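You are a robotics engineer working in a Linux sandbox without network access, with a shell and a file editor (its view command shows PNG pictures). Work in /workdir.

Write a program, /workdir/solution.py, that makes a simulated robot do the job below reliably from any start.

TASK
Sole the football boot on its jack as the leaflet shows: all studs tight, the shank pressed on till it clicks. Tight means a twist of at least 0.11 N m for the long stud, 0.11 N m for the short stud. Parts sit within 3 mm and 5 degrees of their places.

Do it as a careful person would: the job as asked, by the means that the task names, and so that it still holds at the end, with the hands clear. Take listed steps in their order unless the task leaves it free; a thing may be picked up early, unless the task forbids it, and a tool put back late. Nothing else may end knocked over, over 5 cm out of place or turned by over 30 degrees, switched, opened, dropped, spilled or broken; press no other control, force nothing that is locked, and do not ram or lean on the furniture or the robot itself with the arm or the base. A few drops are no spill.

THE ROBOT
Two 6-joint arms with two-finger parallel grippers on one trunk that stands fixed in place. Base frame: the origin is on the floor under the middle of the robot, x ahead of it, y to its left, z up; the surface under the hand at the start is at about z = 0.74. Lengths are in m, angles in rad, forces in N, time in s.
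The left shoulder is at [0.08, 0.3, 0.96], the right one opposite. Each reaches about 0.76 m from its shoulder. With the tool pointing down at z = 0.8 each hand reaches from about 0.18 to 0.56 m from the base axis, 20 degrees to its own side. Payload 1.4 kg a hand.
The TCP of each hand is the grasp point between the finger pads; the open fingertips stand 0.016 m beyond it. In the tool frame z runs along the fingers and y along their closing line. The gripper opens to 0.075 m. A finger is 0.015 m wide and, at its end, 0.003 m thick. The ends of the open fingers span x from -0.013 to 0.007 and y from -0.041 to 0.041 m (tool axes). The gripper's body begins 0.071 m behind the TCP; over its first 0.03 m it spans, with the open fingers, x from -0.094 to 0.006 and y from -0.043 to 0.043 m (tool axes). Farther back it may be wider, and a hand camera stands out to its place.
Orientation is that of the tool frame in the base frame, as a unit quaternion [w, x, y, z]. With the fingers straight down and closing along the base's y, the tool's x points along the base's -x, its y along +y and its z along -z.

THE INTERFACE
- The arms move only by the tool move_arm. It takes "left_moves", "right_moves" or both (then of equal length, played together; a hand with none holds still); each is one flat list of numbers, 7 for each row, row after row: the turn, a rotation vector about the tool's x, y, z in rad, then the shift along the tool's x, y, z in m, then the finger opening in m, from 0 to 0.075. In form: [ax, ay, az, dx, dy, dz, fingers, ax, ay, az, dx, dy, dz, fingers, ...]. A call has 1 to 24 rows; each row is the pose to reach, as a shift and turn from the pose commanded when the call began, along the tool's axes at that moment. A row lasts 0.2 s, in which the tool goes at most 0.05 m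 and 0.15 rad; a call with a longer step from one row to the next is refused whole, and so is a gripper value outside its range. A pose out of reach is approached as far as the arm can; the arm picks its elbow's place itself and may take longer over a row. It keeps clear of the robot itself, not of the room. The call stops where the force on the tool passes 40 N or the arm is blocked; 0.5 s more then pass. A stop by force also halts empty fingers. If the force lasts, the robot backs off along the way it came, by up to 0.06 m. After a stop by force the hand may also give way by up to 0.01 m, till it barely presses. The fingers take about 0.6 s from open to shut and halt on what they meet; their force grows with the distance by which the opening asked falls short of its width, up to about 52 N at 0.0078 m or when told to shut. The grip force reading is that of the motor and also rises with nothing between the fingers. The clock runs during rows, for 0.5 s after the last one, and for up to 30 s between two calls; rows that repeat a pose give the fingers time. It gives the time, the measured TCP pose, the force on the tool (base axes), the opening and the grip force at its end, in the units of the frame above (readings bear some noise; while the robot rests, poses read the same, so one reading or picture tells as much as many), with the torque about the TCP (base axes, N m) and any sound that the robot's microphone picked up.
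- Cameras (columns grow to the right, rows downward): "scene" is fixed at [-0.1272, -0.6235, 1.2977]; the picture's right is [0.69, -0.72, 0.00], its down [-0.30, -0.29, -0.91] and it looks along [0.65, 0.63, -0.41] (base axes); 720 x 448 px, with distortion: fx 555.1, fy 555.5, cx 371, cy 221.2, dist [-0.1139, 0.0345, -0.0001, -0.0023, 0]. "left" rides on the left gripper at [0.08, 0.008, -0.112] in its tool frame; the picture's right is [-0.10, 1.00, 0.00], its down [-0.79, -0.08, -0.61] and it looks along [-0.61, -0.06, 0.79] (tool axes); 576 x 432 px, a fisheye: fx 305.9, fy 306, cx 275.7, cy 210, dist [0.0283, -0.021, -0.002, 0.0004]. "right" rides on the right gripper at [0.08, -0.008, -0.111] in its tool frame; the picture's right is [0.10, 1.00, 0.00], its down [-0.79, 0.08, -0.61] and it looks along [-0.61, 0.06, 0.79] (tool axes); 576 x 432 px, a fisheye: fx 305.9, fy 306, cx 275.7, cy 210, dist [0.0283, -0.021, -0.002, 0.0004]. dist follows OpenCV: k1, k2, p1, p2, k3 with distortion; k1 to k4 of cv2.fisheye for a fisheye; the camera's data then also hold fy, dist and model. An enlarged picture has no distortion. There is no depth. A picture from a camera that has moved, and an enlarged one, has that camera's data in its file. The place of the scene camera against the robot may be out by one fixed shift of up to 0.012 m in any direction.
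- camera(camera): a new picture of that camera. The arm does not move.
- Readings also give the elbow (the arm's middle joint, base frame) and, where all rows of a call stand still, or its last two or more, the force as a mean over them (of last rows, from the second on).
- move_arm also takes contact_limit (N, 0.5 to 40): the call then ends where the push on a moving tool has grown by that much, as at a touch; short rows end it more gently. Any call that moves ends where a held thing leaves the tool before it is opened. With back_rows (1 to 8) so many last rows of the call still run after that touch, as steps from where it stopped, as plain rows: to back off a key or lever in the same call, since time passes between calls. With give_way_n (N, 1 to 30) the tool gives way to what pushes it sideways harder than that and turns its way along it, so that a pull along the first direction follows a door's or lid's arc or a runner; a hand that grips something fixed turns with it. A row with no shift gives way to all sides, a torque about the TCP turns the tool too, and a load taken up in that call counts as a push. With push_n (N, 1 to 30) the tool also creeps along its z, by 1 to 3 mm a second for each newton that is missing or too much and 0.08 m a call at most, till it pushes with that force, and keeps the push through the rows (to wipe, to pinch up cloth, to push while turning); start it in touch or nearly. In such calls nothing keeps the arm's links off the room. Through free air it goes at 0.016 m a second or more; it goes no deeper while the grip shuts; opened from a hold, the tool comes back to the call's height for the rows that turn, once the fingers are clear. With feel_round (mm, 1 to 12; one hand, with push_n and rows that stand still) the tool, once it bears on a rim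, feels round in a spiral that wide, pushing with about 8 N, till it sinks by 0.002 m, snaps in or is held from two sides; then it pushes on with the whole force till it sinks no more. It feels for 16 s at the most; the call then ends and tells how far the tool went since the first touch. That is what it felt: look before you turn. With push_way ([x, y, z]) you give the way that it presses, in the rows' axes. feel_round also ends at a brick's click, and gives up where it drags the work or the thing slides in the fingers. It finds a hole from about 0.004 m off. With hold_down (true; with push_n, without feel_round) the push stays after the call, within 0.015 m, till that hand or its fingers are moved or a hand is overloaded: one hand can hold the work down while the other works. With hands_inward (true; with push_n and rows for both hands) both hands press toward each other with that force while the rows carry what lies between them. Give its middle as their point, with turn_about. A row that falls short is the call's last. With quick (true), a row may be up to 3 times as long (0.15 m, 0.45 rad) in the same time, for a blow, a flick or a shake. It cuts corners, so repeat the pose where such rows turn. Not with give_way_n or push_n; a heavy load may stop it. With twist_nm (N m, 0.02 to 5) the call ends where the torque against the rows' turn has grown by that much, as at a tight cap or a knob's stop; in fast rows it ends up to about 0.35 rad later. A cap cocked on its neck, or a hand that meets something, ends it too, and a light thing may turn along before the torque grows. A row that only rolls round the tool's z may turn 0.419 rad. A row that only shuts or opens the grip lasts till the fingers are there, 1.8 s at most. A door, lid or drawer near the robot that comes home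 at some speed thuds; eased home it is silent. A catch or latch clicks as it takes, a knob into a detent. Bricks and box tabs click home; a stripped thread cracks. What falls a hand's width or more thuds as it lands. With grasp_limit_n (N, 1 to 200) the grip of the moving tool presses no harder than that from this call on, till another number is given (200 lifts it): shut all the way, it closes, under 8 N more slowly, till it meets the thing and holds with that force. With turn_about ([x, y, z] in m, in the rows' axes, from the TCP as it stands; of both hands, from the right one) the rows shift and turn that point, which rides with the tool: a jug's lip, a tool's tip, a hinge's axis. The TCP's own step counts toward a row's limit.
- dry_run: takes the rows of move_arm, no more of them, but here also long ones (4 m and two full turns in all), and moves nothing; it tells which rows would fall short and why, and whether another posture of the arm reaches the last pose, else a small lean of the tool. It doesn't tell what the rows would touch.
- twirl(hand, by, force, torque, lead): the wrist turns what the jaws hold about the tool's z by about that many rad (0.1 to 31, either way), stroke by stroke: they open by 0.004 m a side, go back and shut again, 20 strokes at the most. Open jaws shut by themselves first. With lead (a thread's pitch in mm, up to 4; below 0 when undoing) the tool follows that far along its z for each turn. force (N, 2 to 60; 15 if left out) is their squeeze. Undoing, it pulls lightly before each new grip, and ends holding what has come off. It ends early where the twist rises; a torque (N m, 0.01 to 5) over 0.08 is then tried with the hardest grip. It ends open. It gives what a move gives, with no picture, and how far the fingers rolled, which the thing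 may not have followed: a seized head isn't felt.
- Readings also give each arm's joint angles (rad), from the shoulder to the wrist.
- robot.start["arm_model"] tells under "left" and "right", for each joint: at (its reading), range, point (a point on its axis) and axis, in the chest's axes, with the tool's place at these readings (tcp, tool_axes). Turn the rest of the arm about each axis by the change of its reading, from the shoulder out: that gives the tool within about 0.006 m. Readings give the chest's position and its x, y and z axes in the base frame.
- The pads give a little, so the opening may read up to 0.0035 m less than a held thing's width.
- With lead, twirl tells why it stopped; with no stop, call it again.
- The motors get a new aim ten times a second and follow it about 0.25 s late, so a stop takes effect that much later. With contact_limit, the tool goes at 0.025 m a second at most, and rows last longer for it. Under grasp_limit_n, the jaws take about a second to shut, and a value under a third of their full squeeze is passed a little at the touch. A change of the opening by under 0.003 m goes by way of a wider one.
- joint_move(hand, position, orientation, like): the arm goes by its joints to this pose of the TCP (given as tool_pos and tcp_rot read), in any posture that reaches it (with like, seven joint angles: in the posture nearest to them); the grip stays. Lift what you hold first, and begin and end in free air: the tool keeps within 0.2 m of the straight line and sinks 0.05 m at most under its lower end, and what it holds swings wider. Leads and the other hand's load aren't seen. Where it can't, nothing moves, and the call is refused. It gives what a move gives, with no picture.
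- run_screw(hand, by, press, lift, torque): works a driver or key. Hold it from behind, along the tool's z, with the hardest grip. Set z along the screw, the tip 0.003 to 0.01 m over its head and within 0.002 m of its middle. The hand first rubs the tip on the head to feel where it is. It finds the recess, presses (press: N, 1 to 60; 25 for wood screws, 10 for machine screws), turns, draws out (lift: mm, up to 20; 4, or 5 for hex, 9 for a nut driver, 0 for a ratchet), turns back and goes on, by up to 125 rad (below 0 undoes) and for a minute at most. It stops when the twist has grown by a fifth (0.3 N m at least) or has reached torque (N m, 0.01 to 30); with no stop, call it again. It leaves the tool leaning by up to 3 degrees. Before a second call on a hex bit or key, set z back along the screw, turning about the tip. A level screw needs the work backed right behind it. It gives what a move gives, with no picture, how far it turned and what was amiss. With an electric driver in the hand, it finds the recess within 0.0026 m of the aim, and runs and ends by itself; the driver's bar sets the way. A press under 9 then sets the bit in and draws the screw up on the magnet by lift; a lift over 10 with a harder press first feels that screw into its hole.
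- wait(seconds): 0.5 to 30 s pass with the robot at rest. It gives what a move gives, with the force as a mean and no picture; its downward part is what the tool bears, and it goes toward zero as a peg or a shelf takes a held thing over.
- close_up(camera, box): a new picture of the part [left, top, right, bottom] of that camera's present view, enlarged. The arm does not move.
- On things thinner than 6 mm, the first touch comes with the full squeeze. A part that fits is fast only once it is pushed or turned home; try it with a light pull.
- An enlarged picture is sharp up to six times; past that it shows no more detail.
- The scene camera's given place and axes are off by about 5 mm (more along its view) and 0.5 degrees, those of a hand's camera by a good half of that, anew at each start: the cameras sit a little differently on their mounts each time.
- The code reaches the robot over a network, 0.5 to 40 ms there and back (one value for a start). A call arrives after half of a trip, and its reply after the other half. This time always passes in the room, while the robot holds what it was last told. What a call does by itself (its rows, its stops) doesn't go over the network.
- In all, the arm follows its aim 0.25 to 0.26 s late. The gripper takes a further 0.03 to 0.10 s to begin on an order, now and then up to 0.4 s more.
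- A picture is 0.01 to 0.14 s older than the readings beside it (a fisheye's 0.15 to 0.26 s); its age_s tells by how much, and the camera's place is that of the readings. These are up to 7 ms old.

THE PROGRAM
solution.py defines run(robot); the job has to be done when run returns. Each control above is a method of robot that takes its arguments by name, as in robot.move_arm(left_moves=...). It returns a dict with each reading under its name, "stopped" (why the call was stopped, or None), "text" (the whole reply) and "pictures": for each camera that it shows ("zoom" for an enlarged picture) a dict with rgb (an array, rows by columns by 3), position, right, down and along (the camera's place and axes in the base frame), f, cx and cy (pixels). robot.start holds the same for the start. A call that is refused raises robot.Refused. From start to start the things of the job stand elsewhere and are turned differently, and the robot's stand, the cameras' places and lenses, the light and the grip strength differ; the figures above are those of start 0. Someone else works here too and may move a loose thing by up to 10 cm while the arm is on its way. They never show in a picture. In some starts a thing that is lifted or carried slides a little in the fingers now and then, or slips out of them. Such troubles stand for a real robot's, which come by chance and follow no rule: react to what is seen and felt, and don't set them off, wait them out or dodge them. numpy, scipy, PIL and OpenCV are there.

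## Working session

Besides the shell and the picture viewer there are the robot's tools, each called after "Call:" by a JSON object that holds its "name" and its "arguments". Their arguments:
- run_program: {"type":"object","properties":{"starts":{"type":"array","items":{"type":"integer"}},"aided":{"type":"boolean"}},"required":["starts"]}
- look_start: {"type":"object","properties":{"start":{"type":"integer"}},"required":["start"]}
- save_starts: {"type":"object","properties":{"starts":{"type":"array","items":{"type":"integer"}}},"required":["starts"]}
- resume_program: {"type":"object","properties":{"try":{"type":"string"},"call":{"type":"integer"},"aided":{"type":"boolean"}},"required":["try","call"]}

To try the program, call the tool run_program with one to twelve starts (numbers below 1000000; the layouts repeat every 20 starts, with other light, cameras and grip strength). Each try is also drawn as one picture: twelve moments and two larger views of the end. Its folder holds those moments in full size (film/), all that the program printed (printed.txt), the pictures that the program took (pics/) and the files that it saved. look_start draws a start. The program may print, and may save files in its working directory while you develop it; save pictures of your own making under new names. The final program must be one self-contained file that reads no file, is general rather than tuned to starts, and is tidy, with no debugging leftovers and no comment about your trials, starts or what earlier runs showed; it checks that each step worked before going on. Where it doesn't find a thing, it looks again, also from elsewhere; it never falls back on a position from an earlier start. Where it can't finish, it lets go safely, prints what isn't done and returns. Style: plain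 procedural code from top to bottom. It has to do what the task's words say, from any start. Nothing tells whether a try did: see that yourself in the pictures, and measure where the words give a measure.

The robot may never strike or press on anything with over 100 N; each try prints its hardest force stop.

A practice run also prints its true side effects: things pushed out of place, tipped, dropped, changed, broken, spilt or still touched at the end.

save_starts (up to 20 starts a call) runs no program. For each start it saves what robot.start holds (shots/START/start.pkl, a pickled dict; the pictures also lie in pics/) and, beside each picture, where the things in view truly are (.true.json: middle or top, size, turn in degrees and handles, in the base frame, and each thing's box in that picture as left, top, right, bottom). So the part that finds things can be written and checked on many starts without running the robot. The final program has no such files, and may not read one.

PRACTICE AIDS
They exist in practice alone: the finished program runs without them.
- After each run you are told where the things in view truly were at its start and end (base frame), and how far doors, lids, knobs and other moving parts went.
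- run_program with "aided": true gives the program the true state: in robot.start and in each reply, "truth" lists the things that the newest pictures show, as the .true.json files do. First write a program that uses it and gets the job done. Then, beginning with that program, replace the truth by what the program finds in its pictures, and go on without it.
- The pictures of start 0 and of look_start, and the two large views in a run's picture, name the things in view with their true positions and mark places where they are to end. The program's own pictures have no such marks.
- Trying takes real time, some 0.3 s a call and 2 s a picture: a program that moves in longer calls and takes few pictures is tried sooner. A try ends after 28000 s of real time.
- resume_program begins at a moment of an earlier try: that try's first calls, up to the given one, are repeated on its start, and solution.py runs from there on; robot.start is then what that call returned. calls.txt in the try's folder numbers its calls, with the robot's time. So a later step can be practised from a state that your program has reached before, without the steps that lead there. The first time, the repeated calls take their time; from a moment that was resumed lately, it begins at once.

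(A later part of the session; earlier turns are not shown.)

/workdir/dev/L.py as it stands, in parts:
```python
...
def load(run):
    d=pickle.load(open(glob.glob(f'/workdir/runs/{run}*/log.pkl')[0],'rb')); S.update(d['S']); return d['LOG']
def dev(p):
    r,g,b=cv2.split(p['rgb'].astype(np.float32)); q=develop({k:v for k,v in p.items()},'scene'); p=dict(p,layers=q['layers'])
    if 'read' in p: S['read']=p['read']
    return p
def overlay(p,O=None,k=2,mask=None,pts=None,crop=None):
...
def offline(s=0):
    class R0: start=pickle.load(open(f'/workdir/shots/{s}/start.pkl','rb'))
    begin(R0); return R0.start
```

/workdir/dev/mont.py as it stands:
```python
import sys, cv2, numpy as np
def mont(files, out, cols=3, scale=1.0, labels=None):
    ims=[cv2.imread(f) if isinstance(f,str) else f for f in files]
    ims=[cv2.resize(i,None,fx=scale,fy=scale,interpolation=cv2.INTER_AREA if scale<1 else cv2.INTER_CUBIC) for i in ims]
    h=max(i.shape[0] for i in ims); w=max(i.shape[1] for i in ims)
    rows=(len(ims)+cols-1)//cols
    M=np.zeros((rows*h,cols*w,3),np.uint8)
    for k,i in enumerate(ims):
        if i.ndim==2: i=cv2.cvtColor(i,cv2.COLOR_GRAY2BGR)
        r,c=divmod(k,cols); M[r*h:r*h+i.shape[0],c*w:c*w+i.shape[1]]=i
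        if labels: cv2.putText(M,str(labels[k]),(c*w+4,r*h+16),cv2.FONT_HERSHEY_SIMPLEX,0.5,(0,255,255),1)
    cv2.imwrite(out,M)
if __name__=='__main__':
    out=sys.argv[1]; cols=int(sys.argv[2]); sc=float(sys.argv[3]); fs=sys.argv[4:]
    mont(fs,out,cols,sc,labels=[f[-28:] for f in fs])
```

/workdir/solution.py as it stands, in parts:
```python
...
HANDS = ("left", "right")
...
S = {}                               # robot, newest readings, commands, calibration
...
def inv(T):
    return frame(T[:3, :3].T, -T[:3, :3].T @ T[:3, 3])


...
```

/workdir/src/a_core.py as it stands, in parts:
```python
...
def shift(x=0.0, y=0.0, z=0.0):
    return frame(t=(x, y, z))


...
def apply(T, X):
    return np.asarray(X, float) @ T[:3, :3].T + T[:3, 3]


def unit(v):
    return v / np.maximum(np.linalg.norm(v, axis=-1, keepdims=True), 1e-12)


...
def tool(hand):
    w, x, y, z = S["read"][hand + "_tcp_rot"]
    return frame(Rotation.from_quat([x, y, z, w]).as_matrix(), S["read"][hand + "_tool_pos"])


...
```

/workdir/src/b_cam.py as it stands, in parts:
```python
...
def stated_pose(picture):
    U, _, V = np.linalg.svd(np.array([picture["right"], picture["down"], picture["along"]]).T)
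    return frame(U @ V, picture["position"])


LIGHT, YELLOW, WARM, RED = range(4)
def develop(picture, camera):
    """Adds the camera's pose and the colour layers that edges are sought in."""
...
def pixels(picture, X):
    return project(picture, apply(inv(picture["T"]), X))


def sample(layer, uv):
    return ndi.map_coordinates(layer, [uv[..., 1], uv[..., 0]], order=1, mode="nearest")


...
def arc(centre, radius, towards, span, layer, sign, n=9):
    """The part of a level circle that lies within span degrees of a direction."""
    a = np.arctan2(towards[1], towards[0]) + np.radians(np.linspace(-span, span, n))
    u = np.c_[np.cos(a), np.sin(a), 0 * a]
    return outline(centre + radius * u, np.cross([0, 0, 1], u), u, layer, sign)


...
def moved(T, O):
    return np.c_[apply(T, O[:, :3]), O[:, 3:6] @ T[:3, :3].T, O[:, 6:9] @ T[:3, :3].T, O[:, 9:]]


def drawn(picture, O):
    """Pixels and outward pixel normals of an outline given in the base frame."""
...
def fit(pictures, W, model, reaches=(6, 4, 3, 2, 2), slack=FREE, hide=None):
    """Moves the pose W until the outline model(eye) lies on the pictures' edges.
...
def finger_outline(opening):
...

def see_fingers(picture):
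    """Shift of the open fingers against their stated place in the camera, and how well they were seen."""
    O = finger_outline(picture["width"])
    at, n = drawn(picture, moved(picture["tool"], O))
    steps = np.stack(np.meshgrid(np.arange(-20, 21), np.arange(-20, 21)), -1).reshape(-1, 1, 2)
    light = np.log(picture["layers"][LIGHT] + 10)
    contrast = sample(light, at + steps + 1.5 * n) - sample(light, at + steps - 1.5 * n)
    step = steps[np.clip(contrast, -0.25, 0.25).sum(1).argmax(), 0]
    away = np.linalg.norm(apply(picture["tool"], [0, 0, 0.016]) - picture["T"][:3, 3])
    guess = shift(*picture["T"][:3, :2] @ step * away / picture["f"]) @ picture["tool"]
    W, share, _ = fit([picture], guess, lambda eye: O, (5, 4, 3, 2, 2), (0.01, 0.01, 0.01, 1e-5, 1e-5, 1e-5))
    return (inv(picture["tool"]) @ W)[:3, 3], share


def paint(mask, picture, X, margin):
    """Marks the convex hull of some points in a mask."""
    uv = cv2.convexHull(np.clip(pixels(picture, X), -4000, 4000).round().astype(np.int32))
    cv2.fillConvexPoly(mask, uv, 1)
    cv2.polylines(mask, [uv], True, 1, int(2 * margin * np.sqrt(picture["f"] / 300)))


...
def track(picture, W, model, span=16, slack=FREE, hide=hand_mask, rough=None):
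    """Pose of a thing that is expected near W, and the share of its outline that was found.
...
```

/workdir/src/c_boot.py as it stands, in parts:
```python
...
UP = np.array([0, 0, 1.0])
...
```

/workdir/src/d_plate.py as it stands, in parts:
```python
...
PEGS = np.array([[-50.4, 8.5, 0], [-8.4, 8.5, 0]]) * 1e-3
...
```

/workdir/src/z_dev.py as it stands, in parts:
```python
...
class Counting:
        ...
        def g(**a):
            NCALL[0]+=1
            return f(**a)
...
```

```bash
cd /workdir; cat > dev/t4.py <<'EOF'
from L import *
ims=[]
for s in range(20):
    st=offline(s)
    for h in HANDS:
        p=st['pictures'][h]; S['lens'][h]['size']=p['rgb'].shape[1::-1]
        S['mount'][h]=S['eye'][h]=inv(tool(h))@stated_pose(p)
        q=develop(p,h); off,sh=see_fingers(q)
        print(s,h,np.round(off*1000,1),round(sh,2))
        if sh<.8:
            O=moved(q['tool']@shift(*off),finger_outline(q['width'])); ims.append(overlay(q,O,k=3,crop=(np.array([285,190]),np.array([130,50]))))
mont(ims,'/workdir/dev/m1.png',2,1)
EOF
python dev/t4.py | paste - - - -
```

```text
0 left [-1.4  1.1 -1.4] 0.9	0 right [-2.2  0.1  0.2] 1.0	1 left [-0.7  2.4  1.7] 0.88	1 right [-4.5  0.5  5.7] 0.98
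2 left [ 0.7 -2.8 -0.1] 0.88	2 right [2.3 1.9 0.3] 0.97	3 left [-5.7  6.9 -7.4] 0.35	3 right [ 2.6  0.8 -4.3] 0.6
4 left [-1.1  0.3  3.8] 0.9	4 right [ 0.5  0.5 -0.9] 0.93	5 left [-0.8  2.8  0.9] 0.77	5 right [ 4.  -1.5  1.2] 0.87
6 left [ 1.2 -1.4 -4.5] 0.88	6 right [ 6.2 -0.7 -2.4] 0.97	7 left [1.8 0.8 3. ] 0.83	7 right [6.4 0.4 0.5] 1.0
8 left [ 4.2 -0.3  2.1] 0.9	8 right [ 2.4 -0.9  3.6] 0.58	9 left [1.1 0.8 0.8] 0.9	9 right [-1.3 -1.7  2.1] 0.98
10 left [-0.4 -4.5  1.4] 0.9	10 right [ 0.7 -0.7 -0.8] 0.98	11 left [-2.   1.   1.1] 0.92	11 right [-1.1 -0.6  4. ] 0.95
12 left [-0.3  0.7 -1.9] 0.88	12 right [2.4 2.4 0.8] 1.0	13 left [-1.8  1.9  0.5] 0.9	13 right [-1.6  0.9 -4. ] 0.88
14 left [ 0.7 -3.2 -1.4] 0.88	14 right [-1.3  0.1  2.8] 1.0	15 left [-4.1  1.6  0.9] 0.88	15 right [-3.9 -0.1  5. ] 1.0
16 left [-1.5 -0.  -1.3] 0.9	16 right [ 1.1 -3.6  0.7] 0.98	17 left [-0.9 -0.4  0.9] 0.88	17 right [ 1.5 -0.2 -1.1] 0.97
18 left [-0.9  1.6  2.1] 0.92	18 right [ 0.2 -1.7  1.8] 0.93	19 left [ 3.  -0.9 -1.8] 0.9	19 right [ 6.3 -1.6 -1.3] 0.97
```

View /workdir/dev/m1.png

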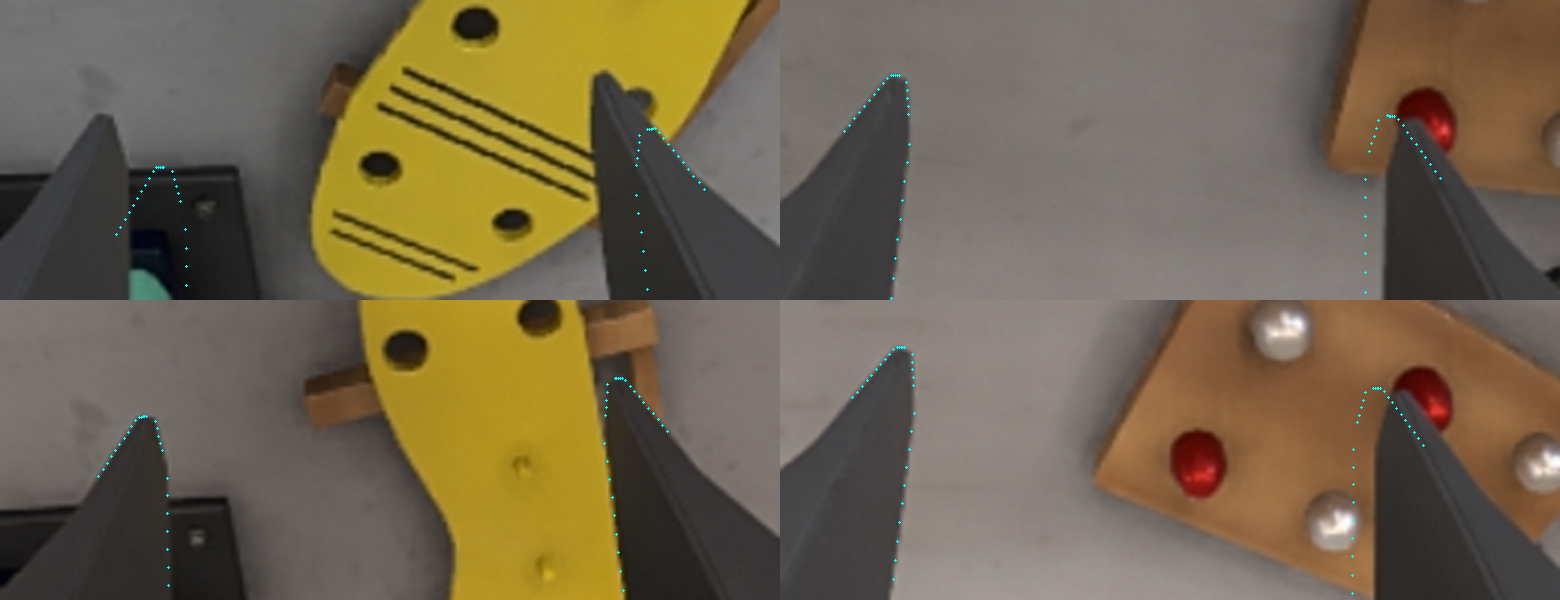

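```bash
cd /workdir; python - <<'EOF'
s=open('src/b_cam.py').read()
a=s.index('def see_fingers'); b=s.index('def paint')
s=s[:a]+'''def see_fingers(picture):
    """Shift of the open fingers against their stated place in the camera, and how well they were seen."""
    O = finger_outline(picture["width"])
    steps = np.stack(np.meshgrid(np.arange(-20, 21), np.arange(-20, 21)), -1).reshape(-1, 1, 2)
    light = np.log(picture["layers"][LIGHT] + 10)
    away = apply(picture["tool"], [0, 0, 0.016]) - picture["T"][:3, 3]
    guesses = []
    for depth in np.linspace(-0.009, 0.009, 7):
        W = shift(*unit(away) * depth) @ picture["tool"]
        at, n = drawn(picture, moved(W, O))
        rise = sample(light, at + steps + 1.5 * n) - sample(light, at + steps - 1.5 * n)
        score = np.clip(rise, -0.25, 0.25).sum(1)
        across = picture["T"][:3, :2] @ steps[score.argmax(), 0] * np.linalg.norm(away) / picture["f"]
        guesses.append((score.max(), shift(*across) @ W))
    guess = max(guesses, key=lambda g: g[0])[1]
    W, share, _ = fit([picture], guess, lambda eye: O, (4, 3, 2, 2), (0.01, 0.01, 0.01, 1e-5, 1e-5, 1e-5))
    return (inv(picture["tool"]) @ W)[:3, 3], share


'''+s[b:]
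open('src/b_cam.py','w').write(s)
EOF
python dev/t4.py | paste - - - -; grep -v "track" runs/015_start0/printed.txt | head -70; grep -v "track" runs/017_start0/printed.txt | head -50
```

```text
0 left [-1.4  1.1 -1.4] 0.9	0 right [-2.2  0.1  0.2] 1.0	1 left [-0.7  2.4  1.7] 0.88	1 right [-4.5  0.5  5.7] 0.98
2 left [ 0.7 -2.8 -0.1] 0.88	2 right [2.3 1.9 0.3] 0.97	3 left [ 4.2 -1.  -5.5] 0.85	3 right [ 5.8  2.1 -9.9] 0.85
4 left [-1.1  0.3  3.8] 0.9	4 right [ 0.5  0.5 -0.9] 0.93	5 left [-0.8  2.8  0.9] 0.77	5 right [ 4.  -1.5  1.2] 0.87
6 left [ 1.2 -1.4 -4.5] 0.87	6 right [ 6.2 -0.7 -2.4] 0.97	7 left [1.8 0.8 3. ] 0.83	7 right [6.4 0.4 0.5] 1.0
8 left [ 4.2 -0.3  2.1] 0.9	8 right [ 5.9  0.6 -3.3] 0.8	9 left [1.1 0.8 0.8] 0.9	9 right [-1.3 -1.7  2.1] 0.98
10 left [-0.4 -4.5  1.4] 0.9	10 right [ 0.7 -0.7 -0.8] 0.98	11 left [-2.   1.   1.1] 0.92	11 right [-1.1 -0.6  4. ] 0.95
12 left [-0.3  0.7 -1.9] 0.88	12 right [2.4 2.4 0.8] 1.0	13 left [-1.8  1.9  0.5] 0.9	13 right [-1.6  0.9 -4. ] 0.88
14 left [ 0.7 -3.2 -1.4] 0.88	14 right [-1.3  0.1  2.8] 1.0	15 left [-4.1  1.6  0.9] 0.88	15 right [-3.9 -0.1  5.1] 1.0
16 left [-1.4 -0.  -1.3] 0.9	16 right [ 1.1 -3.6  0.7] 0.98	17 left [-0.9 -0.4  0.9] 0.88	17 right [ 1.5 -0.2 -1.1] 0.97
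18 left [-0.9  1.6  2.1] 0.92	18 right [ 0.2 -1.7  1.8] 0.93	19 left [ 3.  -0.9 -1.9] 0.9	19 right [ 6.3 -1.6 -1.3] 0.97
fingers [-1.07120879  0.95646313 -1.24111445] 0.9
fingers [-1.98263977 -0.21898004  0.36224696] 1.0
l t=3.2 err [-0.3  1.7 -0.4] lag [  3  -7   8 -11  -6  -6] F [1.0, -0.1, 1.3] T [-0.03, 0.01, 0.04] w 0.075 0.0
l t=5.4 err [-0.8  2.1  0.2] lag [ 3  6 -7  2 -4 -6] F [2.5, -0.3, 1.3] T [-0.01, 0.06, -0.04] w 0.075 0.1
l t=7.6 err [ 0.  -1.4 -1.4] lag [-4 -3 -2  1  1  2] F [0.9, -0.9, 1.1] T [-0.01, 0.04, -0.04] w 0.075 0.1
r t=9.7 err [ 0.  -0.3 -0.8] lag [ 0 -5  4 -5 -3 -7] F [0.7, 0.6, 0.4] T [0.01, 0.04, -0.02] w 0.075 0.1
r t=12.2 err [ 0.1 -1.8  0.7] lag [ 2  5 -5  1 -3  1] F [-1.6, -0.6, -1.1] T [0.03, 0.01, -0.04] w 0.075 0.1
boot [541.   81.7 893.2] yaw -88.6 tilt [0.1 2.4]
l t=14.1 err [ 0.4 -2.1  1. ] lag [ -3  11 -13  13   7   5] F [-3.0, -0.5, -1.0] T [-0.03, -0.02, -0.03] w 0.075 0.1
 plate [557.6 379.2 759.2] yaw 24.8 tilt [-0.2 -2.1] 0.88 1.0
l t=16.4 err [-0.1  0.6  2.6] lag [ 4  8  0 -6  9  3] F [1.1, -0.3, 1.2] T [0.01, 0.06, -0.05] w 0.075 0.1
   miss [  0.5  -6.7 -22.8  -4.4  -7.2  11.6]
l t=18.6 err [ 1.2 -0.7  3.2] lag [ -5   5   4  -5 -10   3] F [0.3, -0.7, 0.6] T [0.01, 0.01, -0.02] w 0.075 0.0
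   miss [ -2.6   1.9  -0.  -15.1  -0.3   1.3]
   miss [ -2.5   2.4  -8.  -14.9   0.1   1.6]
l t=20.9 err [0.8 0.6 2.5] lag [ 2  7  0 -1  2 -4] F [0.4, 0.0, 0.1] T [-0.02, -0.02, 0.01] w 0.075 0.0
   miss [ 0.9 -3.   0.5 15.3  5.8 -9.7]
l t=23.1 err [1.3 0.9 2.8] lag [ 5  7 -1  3  8 -1] F [-0.4, -0.4, 0.3] T [-0.01, -0.02, 0.0] w 0.075 0.1
   miss [-0.6 -0.6 -0.4  2.5  2.1  2.9]
l t=25.2 err [1.1 1.1 2.4] lag [ 6  7 -2  3 10 -3] F [0.1, -1.0, 1.9] T [-0.02, 0.06, -0.07] w 0.075 0.0
   miss [ 0.1 -0.9  0.4  2.6 -0.7 -1.7]
l t=27.4 err [1.5 0.6 3. ] lag [ 2  7  1  0  2 -7] F [-0.1, -0.2, 1.0] T [-0.03, 0.03, 0.01] w 0.075 0.0
   miss [-0.2  1.  -0.4 -4.1  0.7 -4.1]
l t=29.6 err [0.7 1.4 2.3] lag [ 5  5  1 -3  5  0] F [-0.9, -0.4, 0.2] T [-0.04, 0.01, 0.0] w 0.075 0.1
   miss [ 0.5 -0.7  0.7 -0.8 -4.8  4.7]
l t=30.8 err [0.6 1.5 2.3] lag [ 4  5  4 -7  3  0] F [0.6, 0.4, 1.6] T [-0.09, 0.07, 0.0] w 0.0569 51.2
l t=32.7 err [ -9.1   0.1 -10.8] lag [  2 -16  -9 -14   2  -1] F [0.0, 0.3, -1.7] T [-0.01, 0.03, 0.03] w 0.0569 51.5
held [0.6 0.  0.9] [-0.3  -0.31 -0.31] 0.7760617760617761
== checkpoint plateheld call 32 t 32.7 real 73
l t=34.9 err [ -7.1  -0.7 -13. ] lag [  0 -13 -16 -16   3   1] F [-0.1, 0.3, -2.0] T [-0.01, 0.04, 0.02] w 0.0569 52.4
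l t=39.6 err [-1.3  4.8 -4.8] lag [  3 -10   7 -16 -17  -7] F [-3.3, 0.3, -3.2] T [0.09, 0.03, 0.06] w 0.0569 51.5
 over [-7.2 11.4 47.2] [1.54 0.99 0.49]
   miss [-10.5  -6.5 -38.2 -17.6  26.8  -8.1]
l t=41.8 err [-0.3  5.2 -7.8] lag [  3 -19  12 -18 -20  10] F [2.2, -0.2, -1.5] T [0.1, 0.01, -0.01] w 0.0569 51.5
 over [-0.8  0.4  7. ] [ 0.32  0.11 -0.58]
   miss [-0.8 -0.8  2.9 -2.   5.3 10.2]
l t=43.8 err [ -0.6   5.5 -10.2] lag [  4 -21   6 -14 -21   4] F [2.9, -0.1, -1.4] T [0.05, 0.03, -0.03] w 0.0569 52.3
 over [-0.4 -0.   7.3] [-0.3   0.09  0.22]
   miss [ 0.1 -0.5  2.7 -1.5 -5.1 -4. ]
l t=46.1 err [ -0.4   6.9 -10.5] lag [  7 -22   6 -15 -18   3] F [-7.9, 1.1, -3.2] T [0.14, -0.04, 0.07] w 0.0569 52.1
 over [ 0.1 -0.1  9.5] [-0.13  0.26  0.09]
   miss [ 0.2  0.1  0.4 -4.4 -2.3 -1.7]
== checkpoint platehover call 42 t 46.1 real 106
l t=47.1 err [-1.2  4.7 -9.6] lag [  3 -20   6 -14 -18   0] F [2.6, -0.5, -0.9] T [0.09, -0.01, 0.0] w 0.0569 51.8
 over [ 1.3 -0.7  8.2] [-0.24 -0.13 -0.01]
l t=48.1 err [-1.3  5.  -9. ] lag [  4 -20   9 -18 -16   0] F [3.3, 0.0, -0.3] T [0.07, 0.01, 0.0] w 0.0569 52.0
 over [ 1.2 -1.   5.4] [-0.31 -0.12  0.  ]
l t=49.0 err [-1.5  4.8 -6.6] lag [  4 -18  15 -24 -15   2] F [3.1, 0.1, 1.1] T [0.01, 0.07, -0.04] w 0.0569 52.3
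 over [ 1.  -0.8  5. ] [-0.21 -0.27  0.01]
l t=50.0 err [-1.2  5.1 -4.1] lag [  5 -11  10 -21 -14   1] F [3.0, 1.3, 1.5] T [-0.06, 0.02, -0.08] w 0.0569 51.7
 over [ 0.7 -0.5  4.6] [ 0.09 -0.44  0.01]
l t=51.4 err [ 0.8  4.1 -4.3] lag [  4 -11   7  -8 -13   3] F [2.9, -0.2, 0.3] T [0.11, 0.01, -0.02] w 0.0752 0.1
l t=52.9 err [1.3 3.  0.2] lag [  3   7 -10   8 -11   2] F [-7.2, 1.1, -2.3] T [0.04, -0.02, 0.0] w 0.0752 0.0
[ 0.1 -0.2  0.4] [ 0.2  -0.41 -0.23]
r t=54.7 err [ 0.3  1.  -2.8] lag [-1 -5 -4  4  3  0] F [1.4, 1.0, 0.8] T [-0.02, -0.05, -0.06] w 0.075 0.1
l t=56.4 err [ 0.6 -0.8 -1.6] lag [ -1 -10  11  -8   2   6] F [1.9, -0.5, 1.4] T [0.03, 0.01, -0.01] w 0.0752 0.1
l t=58.7 err [-0.2  0.8  0.6] lag [ 4  3 -3  1  8  4] F [-2.0, 1.9, -1.1] T [0.0, -0.02, -0.04] w 0.0752 0.1
l t=60.7 err [-0.2  0.4  0.8] lag [  1   9 -13  13   4   9] F [-1.5, 1.5, -0.9] T [-0.02, -0.01, -0.04] w 0.0752 0.0
l t=63.4 err [1.8 0.3 0. ] lag [ 0 -7  6  1 -3 -1] F [4.1, 0.1, 1.5] T [0.02, -0.02, 0.05] w 0.0752 0.1
r t=65.3 err [-0.5 -2.9  2.1] lag [  5  16 -21   9   1  -3] F [-7.3, -3.1, -2.9] T [-0.01, -0.03, -0.01] w 0.075 0.1
r t=67.5 err [ 0.7 -1.2 -2.6] lag [ 5 -2 -6  4  9  5] F [0.7, 1.4, -0.7] T [0.02, -0.01, -0.01] w 0.075 0.1
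== checkpoint plateon call 80 t 67.5 real 186
real time 186
r t=70.4 err [2.9 1.  0.7] lag [ 0 -6  7  6  2  1] F [1.7, 0.8, -0.4] T [0.01, -0.02, -0.01] w 0.075 0.0
r t=71.9 err [2.  0.1 2.8] lag [3 6 2 3 3 4] F [-0.2, -0.3, -0.2] T [-0.02, 0.02, 0.01] w 0.075 0.0
 locate holder_outline [ 436.8 -156.6  746.7] yaw 89.2 tilt [2.6 2.4] 0.8 1.0 0.0005180439340693105
 locate holder_outline [ 436.8 -156.6  746.7] yaw 89.2 tilt [2.6 2.4] 0.8 1.0 0.0005178368703140252
 locate holder_outline [ 436.8 -156.6  746.7] yaw 89.2 tilt [2.6 2.4] 0.7 1.0 0.0005180485854206488
r t=74.7 err [ 1.9 -0.4  2.1] lag [4 4 2 1 2 0] F [1.1, -0.5, 0.3] T [-0.02, 0.02, -0.01] w 0.036 0.2
   miss [  5.1   3.3 -30.9 -11.6 -17.8   3.1]
r t=77.1 err [0.5 0.1 2.3] lag [ 2  8 -3  1  5  2] F [0.1, 0.1, 1.5] T [0.01, 0.03, 0.06] w 0.036 0.1
   miss [ 0.9  0.7 -0.2 -3.3  0.8 -4.8]
   miss [  1.1   0.4 -10.   -3.3   1.1  -4.8]
r t=79.5 err [0.9 1.4 2.5] lag [-5  6  0  1 -5  7] F [-0.7, 0.4, -0.3] T [-0.01, 0.02, -0.01] w 0.036 0.1
   miss [ 0.7 -3.1  0.   9.8  7.  -4.6]
r t=81.9 err [1.  1.6 2.5] lag [-2  5  2 -2  0  3] F [-0.3, 0.2, 1.6] T [-0.01, 0.02, 0.01] w 0.036 0.1
   miss [-0.2  0.2 -0.2 -5.1 -3.6  2.5]
before [ 8.9  0.2 16.1] [  -0.32 -140.04   -0.39]
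r t=83.1 err [1.8 1.8 2.7] lag [-1  5  1  5  1  2] F [-0.6, 0.8, 0.7] T [-0.02, -0.02, 0.0] w 0.016 52.4
after [10.1  0.4 15.4] [  -0.44 -139.78   -0.5 ]
r t=85.3 err [-2.1 -0.5 -3.1] lag [ 0 -6 -3  1  4  3] F [-0.1, -1.0, -1.5] T [0.03, -0.01, 0.0] w 0.016 52.2
== checkpoint held call 100 t 85.3 real 47
r t=87.6 err [-1.1 -0.5 -3.9] lag [ -2  -1 -12   9  -6  -4] F [0.8, -0.3, -0.4] T [0.0, -0.01, -0.03] w 0.016 51.9
r t=89.6 err [-0.9 -3.1  2.3] lag [  4  12 -10  -2  -2  -2] F [-4.8, -1.4, -0.9] T [0.0, -0.03, -0.03] w 0.016 51.8
l t=92.1 err [-0.2  2.   0.8] lag [ 3  5 -2 -2 -5 -2] F [-1.8, 0.1, -0.2] T [0.02, -0.05, 0.07] w 0.075 0.0
   miss [ -0.6   5.  -30.    6.1  -0.    5.6]
r t=94.6 err [ 0.2 -0.7  5. ] lag [ 2 13 -6  4  2  2] F [0.1, -0.1, 1.2] T [-0.02, 0.03, 0.04] w 0.016 51.6
   miss [ -0.7  -1.3  -2.9  -8.9   2.2 -10.2]
r t=97.2 err [ 0.3 -1.2  4.2] lag [ 2 11 -5  2  1  2] F [0.6, 0.9, 0.8] T [-0.01, 0.01, 0.02] w 0.016 52.2
   miss [-0.6  0.5  0.4 -0.7  1.1 -1.4]
== checkpoint hover call 113 t 97.2 real 83
real time 83
```

```bash
cd /workdir; cat > dev/t5.py <<'EOF'
from L import *
L=load('015'); ims=[]
for p in L:
    if p['name']!='onboot': continue
    p=dev(p); h=p['camera']
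    if p.get('model')=='fisheye':
        W,sh=track(p,S['Wb' if h=='right' else 'WbL'],sole_outline,rough=plate_rim); n=0; continue
    n+=1
    if n!=2: continue
    W2,sh=track(p,W,sole_outline,4,(.002,.002,.002,.01,.01,.01))
    for c in PEGS:
        eye=apply(inv(W2),p['T'][:3,3])
        O=moved(W2,np.vstack([arc(c,.00275,eye-c,90,0,0,9),arc(c+.008*UP,.00275,eye-c,180,0,0,16)]))
        q=dict(p); im=p['rgb'].astype(float); m=cv2.GaussianBlur(im,(0,0),15); q['rgb']=np.clip(128+4*(im-m),0,255).astype(np.uint8)
        ims.append(overlay(q,O,k=5,crop=(pixels(p,apply(W2,c+.004*UP)),36)))
mont(ims,'/workdir/dev/m1.png',4,1)
EOF
python dev/t5.py
```

```text
  track left sole_outline [540.5  89.7 909.2] yaw -88.5 tilt [-0.6 -0.9] 0.94 [0.3 0.2 0.3 3.3 1.8 1.6]
  track left sole_outline [540.6  89.2 909.1] yaw -88.6 tilt [-0.7 -0.8] 0.98 [0.4 0.2 0.2 1.9 1.3 1.1]
  track left sole_outline [540.1  86.2 911.1] yaw -88.5 tilt [-1.1 -0.8] 0.99 [0.1 0.2 0.1 2.3 1.7 2.3]
  track left sole_outline [539.8  86.6 911.9] yaw -88.6 tilt [-1.2 -0.8] 0.99 [0.4 0.5 0.4 2.7 1.9 2.2]
  track left sole_outline [539.4  86.5 914.4] yaw -88.6 tilt [-1.7 -0.8] 0.97 [0.1 0.2 0.1 2.3 1.3 2.2]
  track left sole_outline [539.2  86.6 914.6] yaw -88.6 tilt [-1.7 -0.9] 0.99 [0.1 0.7 0.4 2.9 1.8 2.4]
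  track right sole_outline [538.1  83.1 899.2] yaw -88.0 tilt [0.5 2. ] 0.99 [0.3 0.1 0.2 2.8 1.3 1.3]
  track right sole_outline [538.2  83.3 899.2] yaw -87.9 tilt [0.6 1.9] 0.99 [0.3 0.1 0.1 1.5 0.8 0.7]
  track right sole_outline [538.3  79.8 899. ] yaw -88.2 tilt [0.7 2.9] 0.99 [0.1 0.2 0.2 2.4 1.3 1.7]
  track right sole_outline [538.2  80.  899. ] yaw -88.1 tilt [0.7 2.8] 1.0 [0.2 0.3 0.2 2.  1.3 1.4]
```

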